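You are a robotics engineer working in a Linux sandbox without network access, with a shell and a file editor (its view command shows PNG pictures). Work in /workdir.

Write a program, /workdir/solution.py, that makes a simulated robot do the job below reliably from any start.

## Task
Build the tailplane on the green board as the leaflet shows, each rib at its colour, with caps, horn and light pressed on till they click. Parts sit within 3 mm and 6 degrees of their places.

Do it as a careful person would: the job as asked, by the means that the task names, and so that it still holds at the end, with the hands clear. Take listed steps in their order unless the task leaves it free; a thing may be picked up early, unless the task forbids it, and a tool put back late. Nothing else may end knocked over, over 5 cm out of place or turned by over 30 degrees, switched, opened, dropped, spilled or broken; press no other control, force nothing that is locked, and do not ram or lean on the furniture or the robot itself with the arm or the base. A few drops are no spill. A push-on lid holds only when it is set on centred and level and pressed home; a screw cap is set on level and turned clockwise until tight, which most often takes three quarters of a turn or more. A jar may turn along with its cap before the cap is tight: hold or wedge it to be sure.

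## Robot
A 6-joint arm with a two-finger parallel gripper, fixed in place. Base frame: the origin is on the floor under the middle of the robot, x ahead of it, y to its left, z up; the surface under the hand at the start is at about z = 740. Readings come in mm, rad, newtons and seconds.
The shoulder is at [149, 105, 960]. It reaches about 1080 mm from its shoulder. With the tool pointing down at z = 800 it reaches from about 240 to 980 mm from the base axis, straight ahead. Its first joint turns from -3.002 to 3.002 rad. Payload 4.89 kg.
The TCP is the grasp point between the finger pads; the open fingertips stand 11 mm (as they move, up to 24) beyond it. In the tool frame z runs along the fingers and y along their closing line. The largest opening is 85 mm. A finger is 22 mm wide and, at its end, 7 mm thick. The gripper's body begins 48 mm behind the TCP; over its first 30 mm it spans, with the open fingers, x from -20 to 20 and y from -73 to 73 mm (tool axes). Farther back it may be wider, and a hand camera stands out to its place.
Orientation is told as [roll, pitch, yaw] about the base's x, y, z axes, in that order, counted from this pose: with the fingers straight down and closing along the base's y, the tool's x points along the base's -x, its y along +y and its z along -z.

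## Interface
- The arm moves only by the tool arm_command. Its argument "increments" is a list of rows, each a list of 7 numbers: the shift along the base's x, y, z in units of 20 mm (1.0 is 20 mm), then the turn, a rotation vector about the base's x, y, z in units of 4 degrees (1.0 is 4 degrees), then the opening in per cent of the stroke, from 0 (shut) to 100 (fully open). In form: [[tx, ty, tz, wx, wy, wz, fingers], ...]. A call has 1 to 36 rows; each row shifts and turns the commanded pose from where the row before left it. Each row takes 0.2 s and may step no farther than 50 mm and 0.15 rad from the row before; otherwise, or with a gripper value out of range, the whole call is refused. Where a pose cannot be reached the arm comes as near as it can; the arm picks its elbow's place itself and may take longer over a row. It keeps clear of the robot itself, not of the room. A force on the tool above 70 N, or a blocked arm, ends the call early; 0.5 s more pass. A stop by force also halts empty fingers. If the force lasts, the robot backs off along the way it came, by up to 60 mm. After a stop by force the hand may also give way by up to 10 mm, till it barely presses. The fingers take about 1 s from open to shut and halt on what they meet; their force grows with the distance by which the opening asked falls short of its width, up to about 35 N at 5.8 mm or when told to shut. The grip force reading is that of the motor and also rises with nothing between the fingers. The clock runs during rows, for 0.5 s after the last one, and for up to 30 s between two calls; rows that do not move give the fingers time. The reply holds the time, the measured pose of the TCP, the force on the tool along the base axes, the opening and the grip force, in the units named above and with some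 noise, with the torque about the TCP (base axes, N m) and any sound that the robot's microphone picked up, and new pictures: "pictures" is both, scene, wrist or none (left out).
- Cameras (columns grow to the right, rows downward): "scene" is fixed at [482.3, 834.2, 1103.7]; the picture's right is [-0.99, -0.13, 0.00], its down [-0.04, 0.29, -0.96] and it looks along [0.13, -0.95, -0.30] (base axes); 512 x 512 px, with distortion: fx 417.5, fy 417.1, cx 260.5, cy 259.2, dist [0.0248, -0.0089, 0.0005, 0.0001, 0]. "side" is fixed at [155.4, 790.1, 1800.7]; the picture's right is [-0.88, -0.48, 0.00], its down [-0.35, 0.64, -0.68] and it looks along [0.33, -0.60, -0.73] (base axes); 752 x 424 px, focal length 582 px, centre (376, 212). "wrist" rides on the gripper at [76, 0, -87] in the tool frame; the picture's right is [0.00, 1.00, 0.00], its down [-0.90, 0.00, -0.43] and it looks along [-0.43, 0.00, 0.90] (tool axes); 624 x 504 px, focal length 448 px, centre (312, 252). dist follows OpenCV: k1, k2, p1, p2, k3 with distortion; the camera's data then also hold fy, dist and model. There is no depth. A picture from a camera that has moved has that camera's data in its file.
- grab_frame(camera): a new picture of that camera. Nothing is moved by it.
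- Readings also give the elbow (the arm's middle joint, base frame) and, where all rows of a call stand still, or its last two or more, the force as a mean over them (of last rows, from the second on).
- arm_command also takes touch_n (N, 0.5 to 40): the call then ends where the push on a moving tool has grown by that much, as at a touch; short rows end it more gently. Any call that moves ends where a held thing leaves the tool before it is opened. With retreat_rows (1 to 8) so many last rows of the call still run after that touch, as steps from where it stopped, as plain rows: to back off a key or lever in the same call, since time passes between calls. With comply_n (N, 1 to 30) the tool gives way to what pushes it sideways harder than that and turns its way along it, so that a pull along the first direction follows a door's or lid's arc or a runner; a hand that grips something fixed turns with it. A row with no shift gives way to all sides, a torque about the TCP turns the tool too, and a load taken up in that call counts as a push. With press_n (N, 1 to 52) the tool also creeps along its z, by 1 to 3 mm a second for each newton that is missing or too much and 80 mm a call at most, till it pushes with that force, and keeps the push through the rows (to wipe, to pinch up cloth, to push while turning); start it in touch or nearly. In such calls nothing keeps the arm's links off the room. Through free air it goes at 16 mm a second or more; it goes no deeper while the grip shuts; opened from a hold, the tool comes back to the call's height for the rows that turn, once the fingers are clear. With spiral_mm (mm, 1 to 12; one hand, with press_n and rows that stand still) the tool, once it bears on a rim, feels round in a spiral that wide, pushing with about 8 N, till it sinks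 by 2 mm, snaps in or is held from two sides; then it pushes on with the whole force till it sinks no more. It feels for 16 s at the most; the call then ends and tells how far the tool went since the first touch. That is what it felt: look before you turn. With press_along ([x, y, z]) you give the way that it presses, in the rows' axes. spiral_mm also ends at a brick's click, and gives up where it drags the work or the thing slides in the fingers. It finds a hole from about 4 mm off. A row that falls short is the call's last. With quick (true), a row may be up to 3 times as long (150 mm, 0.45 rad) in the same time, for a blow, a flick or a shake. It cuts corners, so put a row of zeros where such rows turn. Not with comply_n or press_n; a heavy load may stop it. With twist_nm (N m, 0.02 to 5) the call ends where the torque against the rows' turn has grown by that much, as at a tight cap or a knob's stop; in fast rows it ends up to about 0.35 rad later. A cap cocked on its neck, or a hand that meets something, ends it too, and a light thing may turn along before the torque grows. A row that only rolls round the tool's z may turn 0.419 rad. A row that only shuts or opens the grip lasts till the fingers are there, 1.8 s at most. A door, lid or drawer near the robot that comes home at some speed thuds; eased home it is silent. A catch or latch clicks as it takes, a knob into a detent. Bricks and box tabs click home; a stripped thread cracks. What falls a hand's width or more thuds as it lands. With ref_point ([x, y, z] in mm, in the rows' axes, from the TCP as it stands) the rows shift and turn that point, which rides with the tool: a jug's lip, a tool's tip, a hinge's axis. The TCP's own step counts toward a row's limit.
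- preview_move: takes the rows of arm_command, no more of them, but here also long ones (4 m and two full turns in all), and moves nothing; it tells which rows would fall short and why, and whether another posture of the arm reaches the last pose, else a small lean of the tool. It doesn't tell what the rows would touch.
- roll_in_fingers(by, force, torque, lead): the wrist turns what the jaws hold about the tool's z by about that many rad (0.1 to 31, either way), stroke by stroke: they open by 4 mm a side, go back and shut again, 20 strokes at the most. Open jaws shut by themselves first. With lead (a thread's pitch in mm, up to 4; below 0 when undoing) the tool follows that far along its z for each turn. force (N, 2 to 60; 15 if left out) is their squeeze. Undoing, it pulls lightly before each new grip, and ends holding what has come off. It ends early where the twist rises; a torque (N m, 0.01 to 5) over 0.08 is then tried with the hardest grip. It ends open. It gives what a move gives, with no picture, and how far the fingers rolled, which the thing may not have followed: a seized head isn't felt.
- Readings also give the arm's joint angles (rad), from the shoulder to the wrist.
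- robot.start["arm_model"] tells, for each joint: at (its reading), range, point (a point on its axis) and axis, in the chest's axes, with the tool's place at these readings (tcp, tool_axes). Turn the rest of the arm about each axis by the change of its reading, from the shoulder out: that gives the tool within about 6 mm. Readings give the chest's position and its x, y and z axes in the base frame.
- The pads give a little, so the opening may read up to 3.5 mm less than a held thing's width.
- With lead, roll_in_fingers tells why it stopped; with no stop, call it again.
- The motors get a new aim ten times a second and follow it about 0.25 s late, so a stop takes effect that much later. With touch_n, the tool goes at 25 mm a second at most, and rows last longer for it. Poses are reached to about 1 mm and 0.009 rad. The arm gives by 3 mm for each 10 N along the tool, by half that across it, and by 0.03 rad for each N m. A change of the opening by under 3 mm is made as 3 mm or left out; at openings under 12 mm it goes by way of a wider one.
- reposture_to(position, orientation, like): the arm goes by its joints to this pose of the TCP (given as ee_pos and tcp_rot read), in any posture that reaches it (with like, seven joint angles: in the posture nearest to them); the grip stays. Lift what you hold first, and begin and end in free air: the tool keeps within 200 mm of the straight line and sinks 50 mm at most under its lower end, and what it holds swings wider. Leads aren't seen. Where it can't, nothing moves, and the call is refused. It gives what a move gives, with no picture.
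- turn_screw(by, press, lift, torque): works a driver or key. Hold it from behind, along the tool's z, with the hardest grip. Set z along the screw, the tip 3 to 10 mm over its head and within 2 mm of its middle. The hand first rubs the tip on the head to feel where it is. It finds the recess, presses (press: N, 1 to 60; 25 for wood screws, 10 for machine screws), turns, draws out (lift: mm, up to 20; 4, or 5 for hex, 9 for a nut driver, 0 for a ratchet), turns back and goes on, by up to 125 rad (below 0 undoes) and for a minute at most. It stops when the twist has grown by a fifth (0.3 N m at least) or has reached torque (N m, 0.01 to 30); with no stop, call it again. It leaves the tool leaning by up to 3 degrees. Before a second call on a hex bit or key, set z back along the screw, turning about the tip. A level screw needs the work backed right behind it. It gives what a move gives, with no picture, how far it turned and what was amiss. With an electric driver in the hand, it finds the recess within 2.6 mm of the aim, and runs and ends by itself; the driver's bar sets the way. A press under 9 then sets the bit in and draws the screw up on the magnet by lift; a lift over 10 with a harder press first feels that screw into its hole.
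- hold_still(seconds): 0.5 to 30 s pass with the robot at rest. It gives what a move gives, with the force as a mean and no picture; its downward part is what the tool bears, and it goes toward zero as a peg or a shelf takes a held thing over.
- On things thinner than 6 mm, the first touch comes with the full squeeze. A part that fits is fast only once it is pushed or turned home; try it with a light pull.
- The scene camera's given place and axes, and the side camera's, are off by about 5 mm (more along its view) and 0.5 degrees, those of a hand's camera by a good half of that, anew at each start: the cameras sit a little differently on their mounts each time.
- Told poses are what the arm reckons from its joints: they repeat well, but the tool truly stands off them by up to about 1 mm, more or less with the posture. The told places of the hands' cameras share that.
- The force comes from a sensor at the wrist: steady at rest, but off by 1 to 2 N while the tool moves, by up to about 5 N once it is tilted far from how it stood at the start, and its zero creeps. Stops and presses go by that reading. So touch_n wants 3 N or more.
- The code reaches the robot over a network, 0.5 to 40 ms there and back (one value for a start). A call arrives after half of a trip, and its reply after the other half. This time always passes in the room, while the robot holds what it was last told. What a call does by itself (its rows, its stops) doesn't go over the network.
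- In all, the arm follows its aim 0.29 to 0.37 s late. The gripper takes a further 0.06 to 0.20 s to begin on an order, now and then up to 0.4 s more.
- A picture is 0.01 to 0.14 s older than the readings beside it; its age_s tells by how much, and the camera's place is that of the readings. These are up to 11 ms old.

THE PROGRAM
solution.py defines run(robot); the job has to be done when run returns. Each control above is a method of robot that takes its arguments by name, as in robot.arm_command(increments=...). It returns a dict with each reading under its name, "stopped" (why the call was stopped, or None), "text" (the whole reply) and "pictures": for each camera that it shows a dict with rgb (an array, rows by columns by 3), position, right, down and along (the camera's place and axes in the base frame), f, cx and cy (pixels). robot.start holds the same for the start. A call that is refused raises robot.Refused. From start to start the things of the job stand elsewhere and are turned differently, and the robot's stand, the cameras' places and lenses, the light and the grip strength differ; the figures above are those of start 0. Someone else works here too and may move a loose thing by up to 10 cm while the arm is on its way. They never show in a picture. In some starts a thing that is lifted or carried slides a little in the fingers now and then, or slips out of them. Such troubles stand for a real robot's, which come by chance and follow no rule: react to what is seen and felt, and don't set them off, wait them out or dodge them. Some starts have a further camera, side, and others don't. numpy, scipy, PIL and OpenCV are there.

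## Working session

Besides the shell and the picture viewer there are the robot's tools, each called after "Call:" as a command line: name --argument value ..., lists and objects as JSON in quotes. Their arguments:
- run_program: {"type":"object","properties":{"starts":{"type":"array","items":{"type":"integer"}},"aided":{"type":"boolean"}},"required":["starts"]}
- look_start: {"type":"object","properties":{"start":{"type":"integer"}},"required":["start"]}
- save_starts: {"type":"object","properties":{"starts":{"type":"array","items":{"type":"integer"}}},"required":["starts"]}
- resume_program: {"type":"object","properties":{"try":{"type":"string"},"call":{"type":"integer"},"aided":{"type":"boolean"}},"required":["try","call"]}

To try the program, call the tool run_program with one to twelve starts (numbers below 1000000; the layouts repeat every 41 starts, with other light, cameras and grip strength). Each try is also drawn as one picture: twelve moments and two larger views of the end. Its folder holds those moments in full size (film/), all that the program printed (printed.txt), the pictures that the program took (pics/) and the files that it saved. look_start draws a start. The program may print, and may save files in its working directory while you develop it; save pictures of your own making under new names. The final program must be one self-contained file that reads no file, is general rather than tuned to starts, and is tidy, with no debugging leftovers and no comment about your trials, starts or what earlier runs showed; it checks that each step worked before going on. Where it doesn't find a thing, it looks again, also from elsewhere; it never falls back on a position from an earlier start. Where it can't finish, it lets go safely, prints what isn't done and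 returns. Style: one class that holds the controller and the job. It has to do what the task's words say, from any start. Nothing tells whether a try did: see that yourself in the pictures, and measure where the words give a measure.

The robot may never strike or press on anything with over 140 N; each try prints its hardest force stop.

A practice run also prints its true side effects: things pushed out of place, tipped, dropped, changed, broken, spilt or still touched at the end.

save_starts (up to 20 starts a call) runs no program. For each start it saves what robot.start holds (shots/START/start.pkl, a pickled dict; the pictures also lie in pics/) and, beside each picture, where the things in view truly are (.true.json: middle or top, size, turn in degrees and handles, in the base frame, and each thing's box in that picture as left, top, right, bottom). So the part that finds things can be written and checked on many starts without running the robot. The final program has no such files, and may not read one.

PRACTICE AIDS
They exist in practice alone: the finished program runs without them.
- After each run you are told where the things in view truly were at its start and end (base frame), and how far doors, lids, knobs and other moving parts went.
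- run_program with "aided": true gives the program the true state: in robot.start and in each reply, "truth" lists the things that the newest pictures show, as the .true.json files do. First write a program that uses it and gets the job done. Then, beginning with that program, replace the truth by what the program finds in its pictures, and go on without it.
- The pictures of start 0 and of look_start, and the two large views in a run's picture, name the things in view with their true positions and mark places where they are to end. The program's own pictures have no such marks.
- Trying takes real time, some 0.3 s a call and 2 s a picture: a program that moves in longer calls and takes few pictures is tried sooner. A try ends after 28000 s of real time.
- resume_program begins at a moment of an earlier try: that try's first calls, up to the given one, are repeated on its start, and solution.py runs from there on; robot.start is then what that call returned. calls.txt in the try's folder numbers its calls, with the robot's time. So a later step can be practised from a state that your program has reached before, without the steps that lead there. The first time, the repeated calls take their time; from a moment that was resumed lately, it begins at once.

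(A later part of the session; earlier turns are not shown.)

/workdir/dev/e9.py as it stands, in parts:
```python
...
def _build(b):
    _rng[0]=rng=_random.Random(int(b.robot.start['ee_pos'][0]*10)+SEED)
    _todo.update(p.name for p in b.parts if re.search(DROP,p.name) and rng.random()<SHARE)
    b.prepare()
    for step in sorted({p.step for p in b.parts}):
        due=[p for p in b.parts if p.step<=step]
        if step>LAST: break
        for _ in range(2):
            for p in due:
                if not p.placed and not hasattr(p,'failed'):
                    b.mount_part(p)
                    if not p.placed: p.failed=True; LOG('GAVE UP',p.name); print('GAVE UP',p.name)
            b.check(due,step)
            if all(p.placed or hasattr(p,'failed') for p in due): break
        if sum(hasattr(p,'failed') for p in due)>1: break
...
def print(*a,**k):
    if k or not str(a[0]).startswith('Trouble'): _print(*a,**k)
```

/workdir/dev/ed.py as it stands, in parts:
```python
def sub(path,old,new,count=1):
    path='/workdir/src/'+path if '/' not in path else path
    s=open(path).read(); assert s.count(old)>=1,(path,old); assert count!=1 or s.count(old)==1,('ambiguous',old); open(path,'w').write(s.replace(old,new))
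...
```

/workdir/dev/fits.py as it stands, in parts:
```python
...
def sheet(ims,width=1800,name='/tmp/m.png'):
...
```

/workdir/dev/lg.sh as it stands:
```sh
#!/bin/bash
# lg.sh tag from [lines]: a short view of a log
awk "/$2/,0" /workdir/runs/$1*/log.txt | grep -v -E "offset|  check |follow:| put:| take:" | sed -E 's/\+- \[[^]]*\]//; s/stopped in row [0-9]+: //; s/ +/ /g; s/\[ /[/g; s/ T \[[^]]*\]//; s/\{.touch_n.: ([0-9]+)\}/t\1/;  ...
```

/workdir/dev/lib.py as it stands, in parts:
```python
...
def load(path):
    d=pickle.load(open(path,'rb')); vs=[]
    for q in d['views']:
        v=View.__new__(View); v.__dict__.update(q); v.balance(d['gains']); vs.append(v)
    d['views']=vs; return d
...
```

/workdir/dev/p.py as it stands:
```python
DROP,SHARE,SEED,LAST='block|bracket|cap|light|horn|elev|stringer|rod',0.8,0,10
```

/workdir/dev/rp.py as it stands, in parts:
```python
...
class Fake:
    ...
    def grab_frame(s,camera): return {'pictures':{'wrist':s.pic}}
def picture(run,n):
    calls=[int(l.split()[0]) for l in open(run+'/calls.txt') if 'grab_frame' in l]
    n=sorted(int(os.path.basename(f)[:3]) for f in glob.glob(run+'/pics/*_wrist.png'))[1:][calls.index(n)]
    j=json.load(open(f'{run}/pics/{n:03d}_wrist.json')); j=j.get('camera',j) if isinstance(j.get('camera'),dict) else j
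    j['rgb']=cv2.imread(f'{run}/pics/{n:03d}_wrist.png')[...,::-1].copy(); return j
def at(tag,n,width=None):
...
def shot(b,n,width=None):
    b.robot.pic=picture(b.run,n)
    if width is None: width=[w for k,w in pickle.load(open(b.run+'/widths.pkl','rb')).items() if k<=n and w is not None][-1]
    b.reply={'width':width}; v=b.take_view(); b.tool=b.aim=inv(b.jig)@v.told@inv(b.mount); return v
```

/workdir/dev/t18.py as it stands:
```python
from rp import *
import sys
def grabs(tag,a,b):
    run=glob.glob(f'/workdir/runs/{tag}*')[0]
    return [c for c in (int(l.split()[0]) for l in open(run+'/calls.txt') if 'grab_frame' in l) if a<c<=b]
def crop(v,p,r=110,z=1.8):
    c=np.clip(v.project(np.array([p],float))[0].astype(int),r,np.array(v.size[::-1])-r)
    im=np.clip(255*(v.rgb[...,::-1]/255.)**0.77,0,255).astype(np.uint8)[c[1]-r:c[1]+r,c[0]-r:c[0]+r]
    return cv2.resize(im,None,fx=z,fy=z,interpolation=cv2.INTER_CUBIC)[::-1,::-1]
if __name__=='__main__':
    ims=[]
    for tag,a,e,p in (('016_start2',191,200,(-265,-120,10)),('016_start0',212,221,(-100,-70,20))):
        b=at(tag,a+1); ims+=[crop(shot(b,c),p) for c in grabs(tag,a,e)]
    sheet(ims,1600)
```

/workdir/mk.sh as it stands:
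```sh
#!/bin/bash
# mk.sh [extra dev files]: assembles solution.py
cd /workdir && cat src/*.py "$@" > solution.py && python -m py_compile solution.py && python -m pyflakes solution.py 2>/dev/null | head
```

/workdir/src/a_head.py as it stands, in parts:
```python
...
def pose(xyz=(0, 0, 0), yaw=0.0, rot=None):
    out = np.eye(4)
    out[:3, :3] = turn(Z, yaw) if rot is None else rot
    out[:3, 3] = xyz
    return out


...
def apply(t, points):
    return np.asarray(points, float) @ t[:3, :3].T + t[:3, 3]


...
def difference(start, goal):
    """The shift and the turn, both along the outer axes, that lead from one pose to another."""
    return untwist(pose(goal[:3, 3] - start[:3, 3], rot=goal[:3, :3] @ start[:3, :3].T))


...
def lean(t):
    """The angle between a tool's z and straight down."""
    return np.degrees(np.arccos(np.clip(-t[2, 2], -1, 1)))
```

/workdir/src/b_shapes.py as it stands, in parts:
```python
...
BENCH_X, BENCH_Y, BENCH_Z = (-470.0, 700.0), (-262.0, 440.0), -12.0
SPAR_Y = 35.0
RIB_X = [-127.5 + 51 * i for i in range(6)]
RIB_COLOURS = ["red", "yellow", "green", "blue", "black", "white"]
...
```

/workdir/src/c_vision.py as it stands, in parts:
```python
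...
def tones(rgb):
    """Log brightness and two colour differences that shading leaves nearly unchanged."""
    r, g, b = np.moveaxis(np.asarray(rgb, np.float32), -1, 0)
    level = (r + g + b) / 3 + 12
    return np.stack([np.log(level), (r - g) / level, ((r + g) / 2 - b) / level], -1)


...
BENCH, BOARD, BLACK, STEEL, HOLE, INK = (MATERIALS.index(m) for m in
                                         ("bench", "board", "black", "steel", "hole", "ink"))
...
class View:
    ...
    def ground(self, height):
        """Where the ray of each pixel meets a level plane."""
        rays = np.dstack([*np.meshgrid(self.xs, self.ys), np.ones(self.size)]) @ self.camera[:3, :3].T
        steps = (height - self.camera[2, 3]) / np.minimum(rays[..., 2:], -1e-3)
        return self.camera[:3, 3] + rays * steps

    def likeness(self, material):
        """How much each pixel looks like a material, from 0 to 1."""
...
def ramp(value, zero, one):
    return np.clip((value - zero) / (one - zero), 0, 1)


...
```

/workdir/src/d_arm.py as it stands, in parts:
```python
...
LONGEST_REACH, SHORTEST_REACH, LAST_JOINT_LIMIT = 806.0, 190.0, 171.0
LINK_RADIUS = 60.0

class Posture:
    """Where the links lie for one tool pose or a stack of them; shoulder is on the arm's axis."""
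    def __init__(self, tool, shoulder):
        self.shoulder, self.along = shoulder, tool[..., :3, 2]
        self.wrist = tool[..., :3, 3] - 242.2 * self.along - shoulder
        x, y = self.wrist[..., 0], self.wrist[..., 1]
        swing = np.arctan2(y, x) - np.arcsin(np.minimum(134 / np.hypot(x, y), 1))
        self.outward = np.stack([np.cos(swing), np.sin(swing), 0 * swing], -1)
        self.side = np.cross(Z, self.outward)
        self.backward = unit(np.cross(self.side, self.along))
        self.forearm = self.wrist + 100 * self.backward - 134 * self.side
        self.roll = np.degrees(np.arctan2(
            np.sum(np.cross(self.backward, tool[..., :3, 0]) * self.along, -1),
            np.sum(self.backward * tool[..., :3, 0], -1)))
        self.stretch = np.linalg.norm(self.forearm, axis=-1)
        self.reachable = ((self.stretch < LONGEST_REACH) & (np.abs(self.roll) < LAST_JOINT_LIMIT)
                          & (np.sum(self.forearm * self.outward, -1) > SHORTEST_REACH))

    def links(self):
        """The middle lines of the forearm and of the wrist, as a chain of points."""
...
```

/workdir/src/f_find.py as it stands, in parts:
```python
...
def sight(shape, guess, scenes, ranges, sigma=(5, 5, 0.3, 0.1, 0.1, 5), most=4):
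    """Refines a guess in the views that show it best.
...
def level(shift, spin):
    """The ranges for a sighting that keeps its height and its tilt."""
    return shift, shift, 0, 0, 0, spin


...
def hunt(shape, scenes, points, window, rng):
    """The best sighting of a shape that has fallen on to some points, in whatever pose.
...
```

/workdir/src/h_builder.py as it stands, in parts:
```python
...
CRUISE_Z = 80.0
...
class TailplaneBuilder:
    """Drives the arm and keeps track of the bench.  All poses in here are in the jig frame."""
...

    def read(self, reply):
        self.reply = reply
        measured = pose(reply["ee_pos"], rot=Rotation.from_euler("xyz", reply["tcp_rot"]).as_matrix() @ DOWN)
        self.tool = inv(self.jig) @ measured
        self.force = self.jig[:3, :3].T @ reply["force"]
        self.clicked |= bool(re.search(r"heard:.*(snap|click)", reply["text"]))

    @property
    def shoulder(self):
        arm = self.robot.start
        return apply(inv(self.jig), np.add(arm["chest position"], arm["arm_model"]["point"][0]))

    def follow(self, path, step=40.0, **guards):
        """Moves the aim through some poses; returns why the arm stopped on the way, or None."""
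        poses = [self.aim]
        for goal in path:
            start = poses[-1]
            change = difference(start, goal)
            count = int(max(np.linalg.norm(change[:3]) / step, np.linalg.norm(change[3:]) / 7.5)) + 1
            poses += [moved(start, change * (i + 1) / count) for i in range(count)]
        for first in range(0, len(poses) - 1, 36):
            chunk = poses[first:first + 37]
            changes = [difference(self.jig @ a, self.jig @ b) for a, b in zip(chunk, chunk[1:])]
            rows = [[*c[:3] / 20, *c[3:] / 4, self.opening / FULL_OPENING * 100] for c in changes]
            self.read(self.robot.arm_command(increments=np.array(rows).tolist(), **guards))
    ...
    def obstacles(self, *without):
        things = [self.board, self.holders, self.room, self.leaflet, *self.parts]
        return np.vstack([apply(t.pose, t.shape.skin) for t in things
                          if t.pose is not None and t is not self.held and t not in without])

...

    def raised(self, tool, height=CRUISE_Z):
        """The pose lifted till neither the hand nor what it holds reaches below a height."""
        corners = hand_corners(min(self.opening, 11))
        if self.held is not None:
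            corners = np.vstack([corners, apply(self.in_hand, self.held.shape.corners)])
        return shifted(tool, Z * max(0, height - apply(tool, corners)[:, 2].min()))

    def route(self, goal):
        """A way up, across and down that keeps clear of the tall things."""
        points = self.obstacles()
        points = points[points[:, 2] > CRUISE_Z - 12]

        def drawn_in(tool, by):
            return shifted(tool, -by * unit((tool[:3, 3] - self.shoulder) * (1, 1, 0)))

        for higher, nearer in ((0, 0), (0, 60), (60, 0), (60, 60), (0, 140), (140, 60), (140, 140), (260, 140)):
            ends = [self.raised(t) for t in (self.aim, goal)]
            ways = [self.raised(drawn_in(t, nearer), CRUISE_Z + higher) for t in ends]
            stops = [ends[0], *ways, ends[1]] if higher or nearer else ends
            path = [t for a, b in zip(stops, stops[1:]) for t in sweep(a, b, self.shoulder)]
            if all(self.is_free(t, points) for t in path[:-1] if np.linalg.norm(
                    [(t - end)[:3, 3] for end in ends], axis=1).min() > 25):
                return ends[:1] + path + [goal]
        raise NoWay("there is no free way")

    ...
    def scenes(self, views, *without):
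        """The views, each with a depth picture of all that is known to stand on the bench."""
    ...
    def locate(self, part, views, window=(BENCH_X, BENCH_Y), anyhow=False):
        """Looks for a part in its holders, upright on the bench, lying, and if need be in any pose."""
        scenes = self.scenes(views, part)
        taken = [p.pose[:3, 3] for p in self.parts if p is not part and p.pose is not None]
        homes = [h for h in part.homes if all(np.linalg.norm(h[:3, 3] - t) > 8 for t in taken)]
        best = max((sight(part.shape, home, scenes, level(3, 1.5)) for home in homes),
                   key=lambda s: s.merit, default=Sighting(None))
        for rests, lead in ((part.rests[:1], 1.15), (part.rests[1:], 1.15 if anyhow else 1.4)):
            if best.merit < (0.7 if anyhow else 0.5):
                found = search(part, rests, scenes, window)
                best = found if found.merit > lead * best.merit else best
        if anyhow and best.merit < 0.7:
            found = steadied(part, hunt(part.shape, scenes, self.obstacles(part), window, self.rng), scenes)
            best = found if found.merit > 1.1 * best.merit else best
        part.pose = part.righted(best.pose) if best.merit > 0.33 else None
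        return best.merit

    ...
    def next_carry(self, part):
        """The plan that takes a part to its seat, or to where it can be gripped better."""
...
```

```bash
cd /workdir; dev/lg.sh 019_start6 '== root block' 75 165 | grep -v -E "find_again|gauge|took"; echo; dev/lg.sh 019_start7 '== root block' 50 165| grep -v -E "find_again|gauge|took"
```

```text
== root block (after #193, t=414)
 plan cost 9.0 w 20 open 34 tip [20. 0. 23.5] lean 0 0 goal [-151. 0. 6. 0. 0. 90.]
 #195 confirm sup 0.51 col 1.00 [0.7 -0.2 -0.1 -0. 0. -0.1]
 #198 t7 tcp [-334.7 65.3 44.8] F [0.1 0.2 1.3] w 34.6 touch 
 #205 locate root block 0.86 [-344. 138. 5.] up [-0.0, -0.0, 1.0] yaw 90
== root block (after #205, t=438)
 plan cost 11.2 w 20 open 29 tip [-25. 0. 23.5] lean 0 0 goal [-151. 0. 6. 0. 0. 90.]
 #207 confirm sup 0.47 col 1.00 [0.6 -0. -0.1 -0. 0. -0.2]
 FORCED DROP root block 0.93 [-151. 27.5 97. ]
 #222 locate root bracket 0.65 [-296. 97. 2.] up [-0.0, 0.0, 1.0] yaw 96
 #222 locate root block 0.84 [-271. 54. -2.] up [-0.0, 1.0, -0.0] yaw 74
== root block (after #222, t=476)
 plan cost 5.8 w 34 open 48 tip [6. -5. 17.] lean 0 0 goal [-225. 29.5 -2. 69.3 -69.3 -69.3]
 #224 confirm sup 0.63 col 1.00 [-0. -0.1 -0.1 -0. -0. 0.2]
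 #234 t9 tcp [-241.6 22.9 16. ] F [-0.5 0. 2.7] w 33.8 
 lower drop 0 short -0.5 off [-0.1 -0.4 -0.5 -0.1 -0. -0. ]
== root block (after #236, t=517)
 plan cost 19.5 w 34 open 39 tip [6. -0.5 17. ] lean 40 50 goal [15. -190. 44. -0. -90. -0.]
 #238 confirm sup 0.76 col 1.00 [0.2 -0.3 0.1 0. -0. -0. ]
 #248 t9 tcp [-2.4 -171.2 64.4] F [-0. -1.1 6.2] w 33.8 
 lower drop 0 short -0.1 off [-0.3 -0.1 0. -0.1 -0.2 0.3]
== root block (after #250, t=546)
 plan cost 28.8 w 20 open 34 tip [-10. 0. 28.] lean 60 30 goal [-151. 0. 6. 0. 0. 90.]
== root block (after #251, t=550)
 plan cost 28.8 w 20 open 34 tip [-10. 0. 28.] lean 60 30 goal [-151. 0. 6. 0. 0. 90.]
== root block (after #252, t=554)
 plan cost 28.8 w 20 open 34 tip [-10. 0. 28.] lean 60 30 goal [-151. 0. 6. 0. 0. 90.]
GAVE UP root block
== tip block (after #253, t=558)
 plan cost 15.8 w 51 open 65 tip [4. -15.4 24. ] lean 10 10 goal [151. 0. 6. 0. 0. 90.]
 #255 confirm sup 0.71 col 1.00 [0. 0.3 -0. -0. 0. -0.2]
 FORCED DROP tip block 0.20 [-341.7 55.1 100.1]
 #268 locate tip block 0.76 [-379. 39. 8.] up [-0.0, 0.0, 1.0] yaw 108
== tip block (after #268, t=585)
 plan cost 11.8 w 51 open 65 tip [4. -15.4 22.5] lean 0 0 goal [151. 0. 6. 0. 0. 90.]
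 #270 confirm sup 0.74 col 1.00 [0.1 -0.3 0.2 0. 0. -0.1]
 #282 t9 tcp [166.9 3.4 57.6] F [-0.7 -0.1 -0.2] w 50.8 
 lower drop 8 short -0.8 off [0.2 -0.3 7.2 -0.3 0.1 -0. ]
 #290 misfit tip block 0.5 [0. 0. 0. 0. 0. 0.] 3 
== root bracket (after #290, t=626)
 plan cost 6.2 w 32 open 46 tip [-5. 0. 11.] lean 10 10 goal [-102. -35. 10. 0. 0. 90.]
 #292 confirm sup 0.73 col 0.65 [0.2 0.1 0.1 -0. 0. 0.1]
 FORCED DROP root bracket 0.75 [-122.5 -39.7 94. ]
 #309 locate root bracket 0.46 [-145. -2. 26.] up [-0.0, 1.0, 0.0] yaw 90
 #318 locate root bracket 0.09
 #328 locate root bracket 0.03
 #346 locate root bracket 0.32
 #355 locate root bracket 0.23
 #373 locate root bracket 0.33
 #382 locate root bracket 0.51 [-145. -2. 26.] up [0.0, 1.0, 0.0] yaw 90
 #391 locate root bracket 0.33 [-145. -2. 26.] up [-0.0, 1.0, 0.0] yaw 90
== root bracket (after #391, t=940)
 !! #391 next_carry: there is no way to grip the root bracket
 #391 shove root bracket
 #392 {} tcp [-143.8 -56.2 103.7] F [0.1 -0.2 1.3] w 0.0 
 #393 {} tcp [-144.8 -59.6 96.6] F [-0. -0.9 1.3] w 0.0 

== root block (after #168, t=334)
 plan cost 9.2 w 20 open 34 tip [20. 0. 23.5] lean 0 0 goal [-151. 0. 6. 0. 0. 90.]
 #170 confirm sup 0.66 col 1.00 [-0.2 -0.3 0. 0. -0. -0. ]
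 FORCED DROP root block 0.61 [-177.5 80. 97. ]
 #185 locate root block 0.87 [-233. 145. -2.] up [0.0, -1.0, 0.0] yaw 64
== root block (after #185, t=375)
 plan cost 18.1 w 34 open 48 tip [-9. 1. 17.] lean 30 60 goal [-170. -173. 44. 69.3 -69.3 69.3]
 #187 confirm sup 0.66 col 1.00 [-0.1 -0.3 -0. 0. -0. 0.1]
 #198 t9 tcp [-150. -189.5 46.5] F [0.8 1.2 1.1] w 33.9 touch 
 lower drop 0 short 0.4 off [0.3 0.4 0.4 -0.1 0.1 -0. ]
== root block (after #200, t=416)
 plan cost 24.3 w 20 open 34 tip [25. 0. 25.] lean 60 30 goal [-151. 0. 6. 0. 0. 90.]
== root block (after #201, t=421)
 plan cost 24.3 w 20 open 34 tip [25. 0. 25.] lean 60 30 goal [-151. 0. 6. 0. 0. 90.]
== root block (after #202, t=426)
 plan cost 24.3 w 20 open 34 tip [25. 0. 25.] lean 60 30 goal [-151. 0. 6. 0. 0. 90.]
== root block (after #203, t=430)
 plan cost 24.3 w 20 open 34 tip [25. 0. 25.] lean 60 30 goal [-151. 0. 6. 0. 0. 90.]
GAVE UP root block
== tip block (after #204, t=435)
 plan cost 16.5 w 51 open 65 tip [8. -15.4 24. ] lean 10 10 goal [151. 0. 6. 0. 0. 90.]
== tip block (after #205, t=437)
 plan cost 16.5 w 51 open 65 tip [8. -15.4 24. ] lean 10 10 goal [151. 0. 6. 0. 0. 90.]
== tip block (after #206, t=438)
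 plan cost 16.5 w 51 open 65 tip [8. -15.4 24. ] lean 10 10 goal [151. 0. 6. 0. 0. 90.]
== tip block (after #207, t=440)
 plan cost 16.5 w 51 open 65 tip [8. -15.4 24. ] lean 10 10 goal [151. 0. 6. 0. 0. 90.]
== tip block (after #208, t=441)
 plan cost 16.5 w 51 open 65 tip [8. -15.4 24. ] lean 10 10 goal [151. 0. 6. 0. 0. 90.]
GAVE UP tip block
 #215 misfit red rib 0.3 [0. 0. 0. 0. 0. 0.] 3 
 #215 misfit yellow rib 0.5 [0. 0. 0. 0. 0. 0.] 3 
 #215 misfit green rib 0.3 [0. 0. 0. 0. 0. 0.] 3 
 #215 misfit blue rib 0.9 [0. 0. 0. 0. 0. 0.] 3 
 #215 misfit black rib 1.4 [0. 0. 0. 0. 0. 0.] 3 
 #215 misfit white rib 0.9 [0. 0. 0. 0. 0. 0.] 3 
end #216 cpu 80
```

```bash
cd /workdir && dev/lg.sh 019_start6 '#391 shove' 60 165 | grep -v -E "find_again|gauge|took| \{\} "; cd dev; python - <<'EOF'
from t18 import *
b=at('019_start6',301); cs=grabs('019_start6',300,318); print(cs)
sheet([crop(shot(b,c),(-145,-2,26),100,1.9) for c in cs],1600)
EOF
```

```text
 #391 shove root bracket
 #395 t4 tcp [-145.2 -58.6 53.3] F [-0.2 -0.4 1.5] w 0.0 
 #396 t14 tcp [-158.1 -22.6 52.8] F [-0.3 -0.5 1.3] w 0.0 
 #406 locate root bracket 0.16
 #424 locate root bracket 0.24
GAVE UP root bracket
== tip bracket (after #425, t=1062)
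 plan cost 6.0 w 32 open 46 tip [-5. 0. 11.] lean 10 10 goal [102. -35. 10. 0. 0. 90.]
 #427 confirm sup 0.77 col 0.67 [0.4 -0.6 0.1 0. 0. -0.5]
 FORCED DROP tip bracket 0.55 [-25.9 48.6 93.9]
 #443 locate tip bracket 0.65 [-53. 114. 7.] up [-0.03, -0.96, -0.29] yaw 105
== tip bracket (after #443, t=1105)
 plan cost 10.5 w 18 open 32 tip [-12. -1.5 9. ] lean 17 0 goal [163. -200. -3. -0. -127.3 127.3]
 #445 confirm sup 0.75 col 1.00 [-0.6 -0.2 0. 0. -0. -0.1]
 #455 t9 tcp [176.5 -208.6 24.5] F [-0.2 -0.4 1.8] w 18.0 touch 
 lower drop 0 short 0.1 off [0.5 -0.1 0.1 0.1 -0. -0.2]
== tip bracket (after #457, t=1156)
 plan cost 34.0 w 32 open 46 tip [-5. -2. 12.5] lean 60 30 goal [102. -35. 10. 0. 0. 90.]
 #460 confirm sup 0.83 col 1.00 [0.4 0.6 0. 0. 0. -0.5]
 #463 t7 tcp [167.8 -232.5 22. ] F [-0.9 -0.7 2.7] w 46.1 out of reach, approached as far as the arm can: row 8 (row 8: the arm would meet the robot's body; short by
 #474 locate tip bracket 0.82 [202. -200. -3.] up [0.0, -1.0, 0.0] yaw -164
== tip bracket (after #474, t=1198)
 plan cost 33.9 w 32 open 46 tip [-5. -2. 12.5] lean 60 30 goal [102. -35. 10. 0. 0. 90.]
 #477 confirm sup 0.88 col 0.74 [-0.1 0.4 0. 0. 0. 0.1]
 #490 t9 tcp [115.9 -40.3 47. ] F [0.1 -0.7 1.1] w 32.0 
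 lower drop 5 short -0.2 off [-0.3 -0.6 4.9 -0. 0.3 0.4]
 #498 misfit tip bracket 0.8 [0. 0. 0. 0. 0. 0.] 3 
end #499 cpu 341
[303, 305, 307, 309, 312, 314, 316, 318]
```

View /tmp/m.png

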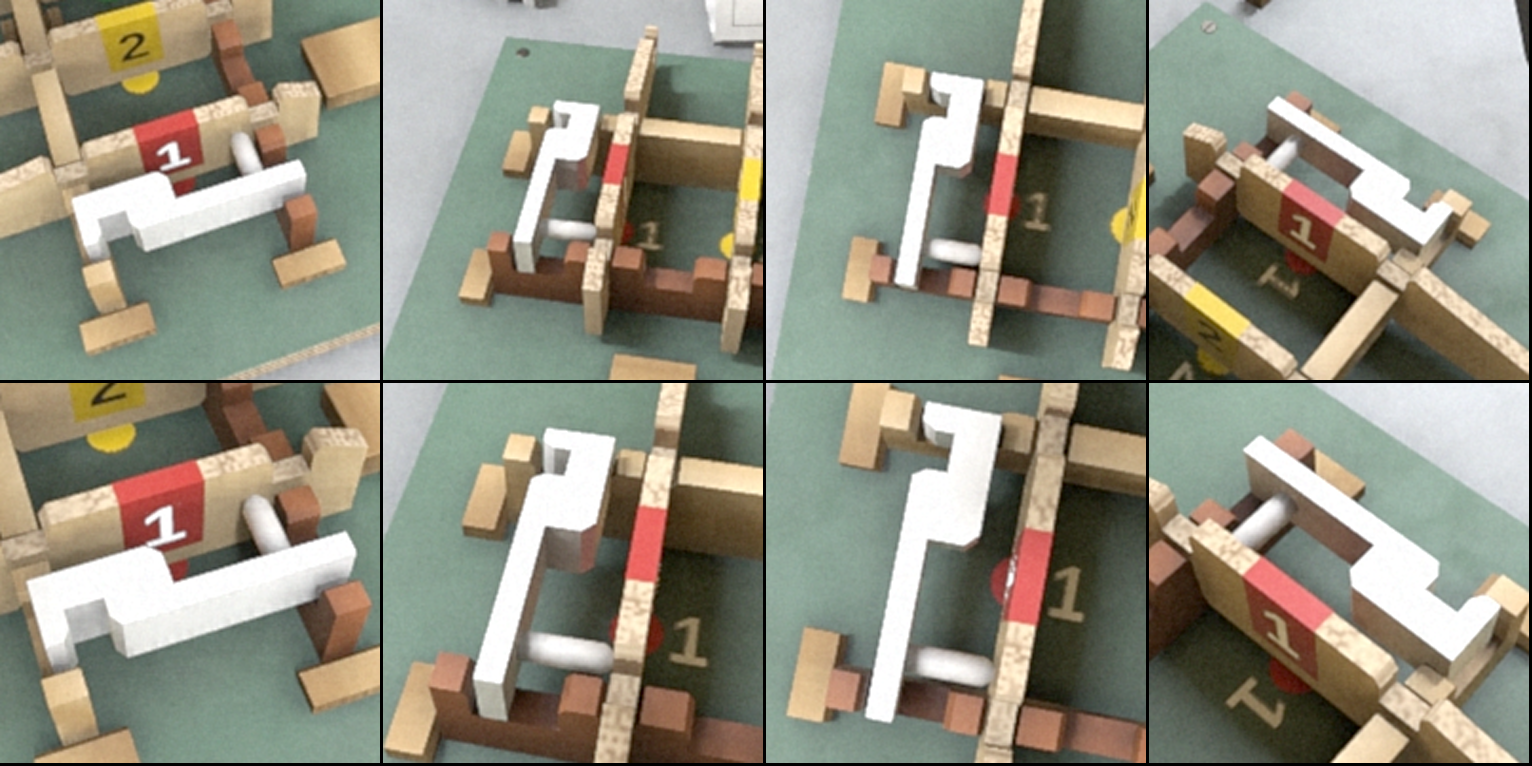

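```bash
cd /workdir && cat src/c_vision.py | sed -n 1,140p; cd dev; python - <<'EOF'
from t18 import *
b=at('019_start6',391); p=b.P['root bracket']; q=p.pose
for cs in ([303,305,307,309],[312,314,316,318]):
    vs=[shot(b,c) for c in cs]; sc=b.scenes(vs,p); s=sight(p.shape,q,sc,(2,2,2,3,3,3),(3,3,2,8,4,6)); print(s.support,s.colour,difference(q,s.pose))
    for k in range(3):
        s=hunt(p.shape,sc,b.obstacles(p),[(-215,-75),(-72,68)],b.rng); print('  hunt',s.support,s.colour,s.pose is not None and difference(q,s.pose))
sheet([np.uint8(255*cv2.resize(np.dstack([v.likeness('white')]*3),None,fx=.6,fy=.6)) for v in vs],1600)
EOF
```

```text
# ---------------------------------------------------------------- pictures

def tones(rgb):
    """Log brightness and two colour differences that shading leaves nearly unchanged."""
    r, g, b = np.moveaxis(np.asarray(rgb, np.float32), -1, 0)
    level = (r + g + b) / 3 + 12
    return np.stack([np.log(level), (r - g) / level, ((r + g) / 2 - b) / level], -1)


TONES = tones(list(PAINT.values()))
BENCH, BOARD, BLACK, STEEL, HOLE, INK = (MATERIALS.index(m) for m in
                                         ("bench", "board", "black", "steel", "hole", "ink"))
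NOBODY, HAND, SELF = -1, -2, -3
# Hue, its tolerance, and the least and greatest saturation of the coloured materials.
HUES = {"wood": (61, 5, 0.24, 0.8), "orange": (52, 3, 0.45, 1.0), "brown": (44, 4.5, 0.36, 1.0),
        "yellow": (74, 5, 0.55, 2), "red": (26, 8, 0.5, 2), "green": (160, 15, 0.33, 2),
        "blue": (253, 15, 0.25, 2)}


class Canvas:
    """A depth picture of solid models; each pixel has a material, an owner and a share of light from above."""

    def __init__(self, view, base=None):
        self.view = view
        if base is None:
            self.nearness = np.zeros(view.size, np.float32)
            self.material = np.full(view.size, BENCH, np.int8)
            self.owner = np.full(view.size, NOBODY, np.int8)
            self.light = np.full(view.size, 100, np.int8)
        else:
            self.nearness, self.material, self.owner, self.light = (
                layer.copy() for layer in (base.nearness, base.material, base.owner, base.light))

    def draw(self, shape, place, owner):
        """Draws a shape whose pose in the camera's frame is place."""
        view, (height, width) = self.view, self.view.size
        corners = apply(place, shape.corners)
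        normals = shape.normals @ place[:3, :3].T
        offsets = np.einsum("ij,ij->i", normals, corners[shape.starts[:-1]])
        pixels = view.pixels(corners)
        for i in np.flatnonzero(offsets < -1e-3):
            span = slice(shape.starts[i], shape.starts[i + 1])
            outline = pixels[span]
            if corners[span, 2].min() < 15:
                outline = view.pixels(self._clip(corners[span], 15))
                if len(outline) < 3:
                    continue
            x0, y0 = np.maximum(np.floor(outline.min(0)), 0).astype(int)
            x1, y1 = np.minimum(np.ceil(outline.max(0)) + 1, (width, height)).astype(int)
            if x1 <= x0 or y1 <= y0:
                continue
            inside = np.zeros((y1 - y0, x1 - x0), np.uint8)
            cv2.fillPoly(inside, [np.round((outline - (x0, y0)) * 16).astype(np.int32)], 1, shift=4)
            a, b, c = normals[i] / offsets[i]
            nearness = np.minimum(a * view.xs[x0:x1] + b * view.ys[y0:y1, None] + c,
                                  1 / max(corners[span, 2].min(), 15))
            window = np.s_[y0:y1, x0:x1]
            front = (inside > 0) & (nearness > self.nearness[window])
            self.nearness[window][front] = nearness[front]
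            self.material[window][front] = shape.faces[i][2]
            self.owner[window][front] = owner
            self.light[window][front] = 100 * max(normals[i] @ view.camera[2, :3], 0)
        return self

    @staticmethod
    def _clip(corners, depth):
        kept = []
        for a, b in zip(corners, np.roll(corners, -1, 0)):
            if a[2] >= depth:
                kept.append(a)
            if (a[2] >= depth) != (b[2] >= depth):
                kept.append(a + (b - a) * (depth - a[2]) / (b[2] - a[2]))
        return np.array(kept).reshape(-1, 3)


class View:
    """One picture with its camera's pose; hand marks the pixels that the fingers hide."""

    def __init__(self, picture):
        self.rgb = picture["rgb"]
        self.size = self.rgb.shape[:2]
        self.focal = np.array([picture["f"], picture.get("fy", picture["f"])])
        self.centre = np.array([picture["cx"], picture["cy"]]) - 0.5
        self.xs = ((np.arange(self.size[1]) - self.centre[0]) / self.focal[0]).astype(np.float32)
        self.ys = ((np.arange(self.size[0]) - self.centre[1]) / self.focal[1]).astype(np.float32)
        if picture.get("dist") is not None:
            matrix = np.array([[self.focal[0], 0, self.centre[0]],
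                               [0, self.focal[1], self.centre[1]], [0, 0, 1]])
            self.rgb = cv2.undistort(np.ascontiguousarray(self.rgb), matrix,
                                     np.asarray(picture["dist"], float))
        axes = np.array([picture[k] for k in ("right", "down", "along")], float).T
        self.told = pose(picture["position"], rot=Rotation.from_matrix(axes).as_matrix())
        self.camera = self.told
        self.hand = np.zeros(self.size, bool)
        self.balance(np.ones(3))

    def balance(self, gains):
        self.tones = tones(self.rgb * np.asarray(gains, np.float32))
        self._slopes, self._likeness = {}, {}

    def pixels(self, points):
        """The pixels of points that are given in the camera's frame."""
        return points[..., :2] / np.maximum(points[..., 2:], 1.0) * self.focal + self.centre

    def project(self, points):
        return self.pixels(apply(inv(self.camera), points))

    def flatten(self, image, xs, ys, height):
        """An image of this view laid on a level plane, and how well each cell is seen."""
        cells = np.dstack([*np.meshgrid(xs, ys), np.full((len(ys), len(xs)), height)])
        points = apply(inv(self.camera), cells)
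        pixels = self.pixels(points)
        distance = np.linalg.norm(points, axis=-1)
        steepness = (self.camera[2, 3] - height) / distance
        seen = (sample(np.float32(~self.hand), pixels) > 0.99) & (points[..., 2] > 20)
        return sample(image, pixels), np.float32(seen * steepness ** 6 * (400 / distance) ** 2)

    def ground(self, height):
        """Where the ray of each pixel meets a level plane."""
        rays = np.dstack([*np.meshgrid(self.xs, self.ys), np.ones(self.size)]) @ self.camera[:3, :3].T
        steps = (height - self.camera[2, 3]) / np.minimum(rays[..., 2:], -1e-3)
        return self.camera[:3, 3] + rays * steps

    def likeness(self, material):
        """How much each pixel looks like a material, from 0 to 1."""
        if material not in self._likeness:
            level, redness, warmth = np.moveaxis(cv2.blur(self.tones, (2, 2)), -1, 0)
            saturation = np.hypot(redness, warmth)
            if material in HUES:
                hue, tolerance, least, most = HUES[material]
                off = np.abs(wrap(np.degrees(np.arctan2(warmth, redness)) - hue))
                like = (ramp(off, 1.7 * tolerance, tolerance) * ramp(saturation, 0.75 * least, least)
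                        * ramp(saturation, 1.25 * most, most))
            else:
                grey = (saturation < 0.12) & ~self.hand
                usual = np.median(np.r_[level[grey], np.log(130)])
                bare = np.float32(grey & (level > usual - 0.5) & (level < usual + 0.3))
                total, share = (cv2.blur(a, (81, 81)) for a in (bare * level, bare))
                lighter = level - (total + 0.05 * usual) / (share + 0.05)
                limits = {"white": (0.1, 0.3), "black": (-0.2, -0.7), "ink": (0.45, 0.2)}[material]
0.6012036318457437 0.595032 [-0.31  0.35 -0.37 -0.14 -0.29  0.15]
  hunt 0.6129594490181669 0.6079027 [ 0.05  0.4   1.65  0.35  6.   -0.1 ]
  hunt 0.6005909207674665 0.6111539 [ 0.02  0.39  1.92  0.56  6.66 -0.07]
  hunt 0.6032607461081596 0.6128898 [ 0.01  0.37  1.91  0.69  6.66 -0.06]
0.6263147028333398 0.19645959 [0.35 0.2  0.79 0.01 1.36 0.1 ]
  hunt 0.6255739871156522 0.19762844 [0.4  0.19 0.91 0.18 1.73 0.02]
  hunt 0.6197713695781585 0.19721676 [ 0.02  0.21  0.11 -0.57  0.55  0.42]
  hunt 0.4567637622226257 0.18349485 [-0.2  -0.16 -3.21 -4.56 -0.51  0.46]
```

```bash
cd /workdir && sed -n 141,302p src/c_vision.py; cd dev; python - <<'EOF'
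from t18 import *
for tag,n in(('019_start6',391),('019_start7',204),('016_start0',221),('016_start2',146)):
    b=at(tag,n); 
    for c in grabs(tag,0,n)[-40::7]:
        v=shot(b,c); (v,cv),=b.scenes([v]); L=v.tones[...,0]; x,y,_=np.moveaxis(v.ground(-12),-1,0)
        m=lambda k:(np.round(np.percentile(L[k],[25,50,75]),2) if k.sum()>500 else '-')
        print(tag[4:],c,'bench',m((cv.material==BENCH)&~v.hand&(y>-250)&(y<200)&(abs(x)<450)),'board',m((cv.material==BOARD)&~v.hand))
EOF
```

```text
                like = ramp(saturation, 0.3, 0.18) * ramp(lighter, *limits)
            self._likeness[material] = np.float32(like * ~self.hand)
        return self._likeness[material]

    def slopes(self, scale):
        """The tones' gradients along the columns and rows, as heights of steps."""
        if scale not in self._slopes:
            blurred = cv2.GaussianBlur(self.tones, (0, 0), 0.7 * scale)
            gain = 1.75 * np.hypot(0.7 * scale, 0.9) / 8
            self._slopes[scale] = [cv2.Sobel(blurred, cv2.CV_32F, *d, scale=gain)
                                   for d in ((1, 0), (0, 1))]
        return self._slopes[scale]


def sample(image, pixels, border=0):
    maps = pixels.astype(np.float32)
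    return cv2.remap(image, maps[..., 0], maps[..., 1], cv2.INTER_LINEAR, borderValue=border)


def ramp(value, zero, one):
    return np.clip((value - zero) / (one - zero), 0, 1)


class Outline:
    """The edge points of a shape that a view should show, and the step expected at each."""

    def __init__(self, view, shape, place, backdrop, most=500):
        self.view = view
        self.canvas = canvas = Canvas(view, backdrop).draw(shape, place, SELF)
        points = apply(place, shape.points)
        rays = unit(points)
        facing = [np.einsum("ij,ij->i", n @ place[:3, :3].T, rays) for n in (shape.side1, shape.side2)]
        rim = (facing[0] < 0) != (facing[1] < 0)
        crease = shape.sharp & (np.maximum(*facing) < 0)
        pixels = view.pixels(points)
        within = np.all((pixels > 5) & (pixels < np.array(view.size[::-1]) - 6), axis=1)
        ids = np.flatnonzero((rim | crease) & within & (points[:, 2] > 20))
        col, row = np.round(pixels[ids]).astype(int).T
        farthest = cv2.erode(canvas.nearness, np.ones((3, 3)))[row, col]
        ids = ids[(farthest * (points[ids, 2] - 0.6) < 1) & ~view.hand[row, col]]
        along = view.pixels(points[ids] + 0.5 * shape.tangents[ids] @ place[:3, :3].T) - pixels[ids]
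        extent = 2 * np.linalg.norm(along, axis=1) * shape.lengths[ids]
        if len(ids) > most:
            keep = np.random.default_rng(0).choice(len(ids), most, replace=False)
            ids, along, extent = ids[keep], along[keep], extent[keep] * len(ids) / most
        self.points = shape.points[ids]
        self.pixels = pixels[ids]
        self.along = unit(along)
        self.across = self.along[:, ::-1] * (1, -1)
        sides = [tuple(np.round(self.pixels + s * self.across).astype(int).T[::-1]) for s in (2.0, -2.0)]
        ahead, behind = (canvas.material[side] for side in sides)
        shading = canvas.light[sides[0]] - canvas.light[sides[1]]
        shaded = (ahead == behind) & (np.abs(shading) > 40)
        step = TONES[ahead] - TONES[behind]
        strength = np.linalg.norm(step[:, 1:], axis=1)
        self.coloured = ramp(strength, 0.1, 0.25) * (ahead != HOLE) * (behind != HOLE)
        self.colour_step = unit(step[:, 1:])
        dark = np.isin(ahead, (BLACK, HOLE)) != np.isin(behind, (BLACK, HOLE))
        self.bright_step = np.sign(step[:, 0]) * dark + np.sign(shading) * shaded
        self.distinct = (ahead != behind)
        self.weights = np.minimum(extent, 30) * np.select([self.distinct, shaded], [1.0, 0.6], 0.2)

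    def response(self, offsets, scale):
        """How much the picture looks like each edge at the given offsets from it."""
        gx, gy = (sample(g, self.pixels[:, None] + offsets) for g in self.view.slopes(scale))
        slope = gx * self.across[:, None, :1] + gy * self.across[:, None, 1:]
        colour = np.maximum(np.einsum("ijk,ik->ij", slope[..., 1:], self.colour_step), 0)
        sign = self.bright_step[:, None]
        bright = np.where(sign == 0, np.abs(slope[..., 0]), np.maximum(slope[..., 0] * sign, 0))
        share = self.coloured[:, None]
        return share * colour * 2.0 + (1 - 0.8 * share) * bright

    def measure(self, reach):
        """The offset of the likeliest edge across each point, and how strong that edge is."""
        steps = np.arange(-reach - 0.5, reach + 0.51, 0.5)
        line = steps[None, :, None] * self.across[:, None]
        profile = np.mean([self.response(line + s * self.along[:, None], 1) for s in (-1, 0, 1)], 0)
        left, mid, right = profile[:, :-2], profile[:, 1:-1], profile[:, 2:]
        peaks = (mid >= left) & (mid > right)
        merit = peaks * mid / (mid + 0.15) * np.exp(-0.5 * (steps[1:-1] / (0.6 * reach)) ** 2)
        best = np.arange(len(profile)), merit.argmax(1)
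        bend = np.minimum(left[best] - 2 * mid[best] + right[best], -1e-6)
        fine = np.clip(0.5 * (left[best] - right[best]) / bend, -1, 1)
        return steps[1:-1][best[1]] + 0.5 * fine, ramp(mid[best], 0.02, 0.12) * peaks[best]


@dataclass
class Match:
    """Fitted parameters, their uncertainty, and the share of the edges that the pictures bear out."""
    x: np.ndarray
    spread: np.ndarray
    support: float
    extent: float
    outlines: list


def align(shape, scenes, place, sigma, search=None, start=None, rounds=3):
    """Fits the parameters x of a shape's pose to the edges in some views.

    scenes lists (view, canvas of everything else); place(x, view) is the shape's pose in the
    camera's frame; sigma is how far each parameter may be expected from zero; search maps up to
    three parameters to the range that is combed through first.  The first three parameters are
    shifts; the edges that fix the worse borne out of the first two count for half of the support.
    """
    sigma = np.asarray(sigma, float)
    x = np.zeros(len(sigma)) if start is None else np.array(start, float)

    def trace(most):
        found = [Outline(view, shape, place(x, view), backdrop, most) for view, backdrop in scenes]
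        return [o for o in found if len(o.points) > 3]

    def motion(outline):
        """The pixels of an outline at x and their derivatives."""
        at = [outline.view.pixels(apply(place(x + d, outline.view), outline.points))
              for d in np.vstack([np.zeros(len(x)), 0.01 * np.eye(len(x))])]
        return at[0], np.stack([(p - at[0]) / 0.01 for p in at[1:]], -1)

    keys, ranges = list(search or {}), np.array(list((search or {}).values()), float)
    while keys:
        outlines = trace(400 // len(scenes))
        if not outlines:
            break
        slopes = [motion(o)[1][..., keys] for o in outlines]
        rates = np.percentile(np.linalg.norm(np.vstack(slopes), axis=1), 85, axis=0) + 1e-6
        scale = int(2 ** np.clip(np.ceil(np.log2((rates * ranges).max() / 9)), 0, 3))
        counts = np.clip(np.ceil(rates * ranges / scale), 1, 12).astype(int)
        trials = np.array(list(itertools.product(
            *[np.linspace(-r, r, 2 * n + 1) for r, n in zip(ranges, counts if len(keys) < 4 else [2] * 6)])), np.float32)
        cells = np.mgrid[-16:17, -16:17].reshape(2, -1).T[:, ::-1]
        score = np.zeros(len(trials))
        for outline, slope in zip(outlines, slopes):
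            patch = outline.response(scale * cells[None], scale)
            patch = patch / (patch + 0.2)
            moves = np.clip(np.rint(slope.astype(np.float32) @ trials.T / scale), -16, 16).astype(int) + 16
            score += outline.weights @ np.take_along_axis(patch, moves[:, 1] * 33 + moves[:, 0], 1)
        x[keys] += trials[np.argmax(score * (1 - 0.01 * np.square(trials / ranges).sum(1)))]
        if scale == 1 and (len(keys) < 4 or counts.max() < 3):
            break
        ranges = np.minimum(ranges, 2.0 * ranges / counts) if len(keys) < 4 else 0.55 * ranges

    spread, support, extent, outlines = sigma, 0.0, 0.0, []
    for reach in [3.0] * (rounds - 2) + [2.0, 1.5]:
        outlines = trace(500)
        if not outlines:
            break
        offsets, strength = map(np.concatenate, zip(*[o.measure(reach) for o in outlines]))
        slope = np.vstack([np.einsum("ij,ijk->ik", o.across, motion(o)[1]) for o in outlines])
        weights = np.concatenate([o.weights for o in outlines])
        step = np.zeros(len(x))
        for _ in range(6):
            miss = offsets - slope @ step
            trust = 0.1 * weights * strength / (1 + (miss / (0.4 * reach)) ** 2) ** 2
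            normal = slope.T @ (slope * trust[:, None]) + np.diag(sigma ** -2)
            step = np.linalg.solve(normal, slope.T @ (trust * offsets) - x / sigma ** 2)
        x = x + step
        spread, extent = np.sqrt(np.diag(np.linalg.inv(normal))), weights.sum()
        borne = strength * ramp(np.abs(miss), 1.4, 0.7)
        bearing = weights[:, None] * unit(slope[:, :3])[:, :2] ** 2
        support = (weights @ borne / extent + ((borne @ bearing + 3) / (bearing.sum(0) + 10)).min()) / 2
    return Match(x, spread, support, extent, outlines)


start6 307 bench [5.24 5.34 5.4 ] board [4.43 4.81 4.93]
start6 324 bench [5.27 5.38 5.44] board [4.65 4.85 4.94]
start6 338 bench [5.05 5.13 5.15] board -
start6 353 bench [5.23 5.34 5.4 ] board [4.43 4.81 4.93]
start6 367 bench [5.04 5.11 5.15] board [3.78 4.47 4.75]
start6 382 bench [5.25 5.37 5.46] board [4.14 4.74 4.92]
start7 17 bench [4.64 4.76 4.83] board [4.48 4.51 4.58]
start7 31 bench [4.53 4.71 4.84] board [4.51 4.55 4.57]
start7 69 bench [4.37 4.83 5.08] board [4.59 4.62 4.64]
start7 121 bench [4.81 4.85 4.91] board [3.95 4.32 4.47]
start7 160 bench [4.81 4.91 5.01] board [4.09 4.39 4.56]
start7 181 bench [4.98 5.07 5.16] board [4.07 4.47 4.67]
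start0 19 bench [4.74 4.9  4.98] board [4.66 4.69 4.72]
start0 39 bench [4.96 5.04 5.07] board [4.65 4.69 4.73]
start0 78 bench [5.03 5.13 5.18] board [4.45 4.6  4.74]
start0 130 bench [4.8  5.06 5.17] board -
start0 166 bench [4.7  5.03 5.19] board [4.62 4.66 4.69]
start0 204 bench [5.2  5.26 5.3 ] board [4.15 4.39 4.69]
start2 3 bench [4.8  4.94 5.1 ] board [4.68 4.75 4.83]
start2 17 bench [4.69 4.81 4.89] board [4.54 4.59 4.67]
start2 31 bench [4.52 4.71 4.85] board [4.54 4.58 4.61]
start2 67 bench [4.31 4.78 5.06] board [4.56 4.59 4.62]
start2 117 bench [4.71 4.78 4.97] board [3.89 4.24 4.43]
```

```bash
cd /workdir && grep -h -E "out of reach|robot's body" runs/*/log.txt | cut -c1-420; cd dev; python - <<'EOF'
from rp import *
for n in(457,474):
    b=at('019_start6',n); p=b.P['tip bracket']; pl=b.next_carry(p); t=p.pose@pl.grasp; P=Posture(t,b.shoulder)
    print(lean(t),'sh',(b.jig@np.r_[b.shoulder,1])[:3],'links base',apply(b.jig,P.links()).round(),'radial',P.forearm@P.outward,'roll',P.roll)
print({k:v for k,v in b.robot.start.items() if k.startswith('chest')})
EOF
```

```text
      #463 {'touch_n': 7} tcp [ 167.8 -232.5   22. ] F [-0.9 -0.7  2.7] T [-21.  -7.  -7.] w 46.1  out of reach, approached as far as the arm can: row 8 (row 8: the arm would meet the robot's body; short by 4.0 mm and 0.0 rad)
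60.00000000000001 sh [ 60.1  -0.1 960. ] links base [[ 283. -282. 1187.]
 [ 215. -197.  810.]
 [ 321. -114.  810.]
 [ 363. -167.  883.]
 [ 432. -167.  843.]] radial 250.61528214912184 roll 147.62682430833706
59.9981678277041 sh [ 60.1  -0.1 960. ] links base [[ 240. -275. 1229.]
 [ 219. -243.  839.]
 [ 331. -170.  839.]
 [ 380. -245.  884.]
 [ 447. -225.  844.]] radial 290.6052777516996 roll 121.08623015193584
{'chest position': [0.1, -0.1, 960.0], 'chest axes': [[1.0, 0.0004, 0.0], [-0.0004, 1.0, 0.0], [0.0, 0.0, 1.0]]}
```

```bash
cd /workdir/dev && python - <<'EOF'
from ed import *
sub('c_vision.py','''                grey = (saturation < 0.12) & ~self.hand
''','''                on_board = np.all(np.abs(self.ground(0)[..., :2]) < BOARD_HALF, axis=-1)
                grey = (saturation < 0.12) & ~self.hand & ~on_board
''')
sub('c_vision.py','''"white": (0.1, 0.3),''','''"white": (0.1 - 0.35 * on_board, 0.3 - 0.35 * on_board),''')
sub('b_shapes.py','SPAR_Y = 35.0\n','BOARD_HALF, SPAR_Y = (205.0, 115.0), 35.0\n')
sub('d_arm.py','''        self.reachable = ((self.stretch < LONGEST_REACH) & (np.abs(self.roll) < LAST_JOINT_LIMIT)
                          & (np.sum(self.forearm * self.outward, -1) > SHORTEST_REACH))''','''        shortest = SHORTEST_REACH + BODY_BULGE * ramp(self.forearm[..., 2], 80, -40)
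        self.reachable = ((self.stretch < LONGEST_REACH) & (np.abs(self.roll) < LAST_JOINT_LIMIT)
                          & (np.sum(self.forearm * self.outward, -1) > shortest))''')
sub('d_arm.py','LINK_RADIUS = 60.0','LINK_RADIUS, BODY_BULGE = 60.0, 115.0')
sub('h_builder.py','''    def raised(self, tool, height=CRUISE_Z):
        """The pose lifted till neither the hand nor what it holds reaches below a height."""
''','''    @property
    def cruise(self):
        """A height at which the hand passes over all the parts."""
        return max([CRUISE_Z] + [apply(part.pose, part.shape.corners)[:, 2].max() + 16
                                 for part in self.parts if part.pose is not None and part is not self.held])

    def raised(self, tool, height=None):
        """The pose lifted till neither the hand nor what it holds reaches below a height."""
        height = self.cruise if height is None else height
''')
sub('h_builder.py','''        points = self.obstacles()
        points = points[points[:, 2] > CRUISE_Z - 12]
''','''        points, cruise = self.obstacles(), self.cruise
        points = points[points[:, 2] > cruise - 12]
''')
sub('h_builder.py','CRUISE_Z + higher','cruise + higher')
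sub('h_builder.py','''        best = max((sight(part.shape, home, scenes, level(3, 1.5)) for home in homes),''','''        homes += [] if part.pose is None else [part.pose]
        best = max((sight(part.shape, home, scenes, level(3, 1.5)) for home in homes),''')
EOF
cat > res.py <<'EOF'
"""res.py tag call ...: writes dev/st.py, which lets a resumed program start from the builder's state"""
import sys,glob,pickle,base64,numpy as np
sts=[]
for tag,n in zip(sys.argv[1::2],map(int,sys.argv[2::2])):
    run=glob.glob(f'/workdir/runs/{tag}*')[0]; start=pickle.load(open(run+'/start.pkl','rb'))
    f=[f for f in sorted(glob.glob(run+'/state*.pkl')) if int(f[-7:-4])<=n][-1]; print(f)
    st=pickle.load(open(f,'rb')); st['arm']={k:start[k] for k in('arm_model','chest position')}; st['n']=n
    st['t']=[float(l.split()[1]) for l in open(run+'/calls.txt') if l.split()[0]==str(n)][0]; sts.append(st)
open('/workdir/dev/st.py','w').write('''
import base64 as _b64
_STS=_pickle.loads(_b64.b64decode(%r))
_init0=TailplaneBuilder.__init__
def _init1(b,robot):
    _ST=min(_STS,key=lambda s:abs(s['t']-robot.start['time'])); _n[0]=_ST['n']
    robot.start=dict(robot.start,**_ST['arm']); robot.start['pictures']=robot.grab_frame(camera='wrist')['pictures']; _pickle.dump(robot.start,open('start.pkl','wb'))
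    _init0(b,robot); b.jig,b.gains,b.mount,b.mount_error,b.leaflet.pose=(_ST[k] for k in('jig','gains','mount','err','leaflet')); b.room.pose=np.eye(4)
    for p,(q,ok) in zip(b.parts,_ST['parts']): p.pose,p.placed=q,ok
    b.read(robot.start); b.aim=b.tool; b.opening=85.0; b.P={p.name:p for p in b.parts}
TailplaneBuilder.__init__=_init1
TailplaneBuilder.prepare=lambda b:None
''' % base64.b64encode(pickle.dumps(sts)))
EOF
python - <<'EOF'
from t18 import *
b=at('019_start6',391); p=b.P['root bracket']; q=p.pose
for cs in ([303,305,307,309],[312,314,316,318]):
    vs=[shot(b,c) for c in cs]; sc=b.scenes(vs,p); s=sight(p.shape,q,sc,(2,2,2,3,3,3),(3,3,2,8,4,6)); print(s.support,s.colour,difference(q,s.pose))
    s=hunt(p.shape,sc,b.obstacles(p),[(-215,-75),(-72,68)],b.rng); print('  hunt',s.support,s.colour,s.pose is not None and difference(q,s.pose))
EOF
python t17.py 'bracket|cap|white|black' 015_start10 015_start9 016_start0 | cut -c1-120; ls ../runs/018_start5/pics | head -4; head -3 ../runs/018_start5/calls.txt; sed -i 's/| take:"/"/' lg.sh; python - <<'EOF'
import re
s=open('/workdir/dev/e9.py').read()
s=s.replace("        if step>LAST: break\n","        if step>LAST: break\n        if all(p.placed for p in due): continue\n")
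open('/workdir/dev/e9.py','w').write(s)
EOF
```

```text
0.6012036318457437 1.0 [-0.31  0.35 -0.37 -0.14 -0.29  0.15]
  hunt 0.602631460746987 1.0 [ 0.04  0.41  1.65  0.35  5.99 -0.1 ]
0.6263147028333398 1.0 [0.35 0.2  0.79 0.01 1.36 0.1 ]
  hunt 0.6376555953240701 1.0 [ 0.28  0.22  0.67 -0.1   1.28  0.17]
start10 black rib         sup 0.58 col 1.00 [-356. -103.    6.] up [ 0.01 -1.    0.04] 10s
start10 root cap          sup 0.87 col 1.00 [ 234. -189.   -4.] up [-0.01  0.08  1.  ] 6s
start10 tip bracket       sup 0.56 col 1.00 [145.  19.  19.] up [-0.26  0.4  -0.88] 10s
start10 tip cap           sup 0.57 col 1.00 [ 33. -80.   9.] up [-0.28  0.91 -0.29] 5s
start10 root bracket      sup 0.68 col 1.00 [-276.  -35.   -1.] up [0.01 1.   0.01] 10s
start10 white rib         sup 0.59 col 1.00 [-99. -48.  35.] up [0.12 0.01 0.99] 10s
start9 tip bracket       sup 0.87 col 1.00 [107. -45.  20.] up [-0.17 -0.03  0.98] 10s
start9 root cap          sup 0.78 col 1.00 [-127.  -74.    8.] up [ 0.4   0.35 -0.85] 5s
start9 root bracket      sup 0.88 col 1.00 [-252.  113.   -3.] up [-0.    1.    0.01] 9s
start0 root bracket      sup 0.87 col 1.00 [-99. -39.  37.] up [ 0.59 -0.76  0.28] 11s
308_wrist.json
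308_wrist.png
323_wrist.json
323_wrist.png
1 2.4 s arm_command
2 6.7 s arm_command
3 6.7 s grab_frame
```

```bash
cd /workdir && python - <<'EOF'
s=open('dev/rp.py').read()
s=s.replace("[1:][calls.index(n)]","[calls.index(n)-len(calls)]")
open('dev/rp.py','w').write(s)
EOF
python dev/res.py 019_start7 168 019_start6 193 && echo "DROP,SHARE,SEED,LAST='block|bracket|cap|light|horn|elev|stringer|rod',0.9,1,10" > dev/p.py && ./mk.sh dev/dbg.py dev/st.py dev/p.py dev/e9.py
```

```text
/workdir/runs/019_start7/state168.pkl
/workdir/runs/019_start6/state193.pkl
```

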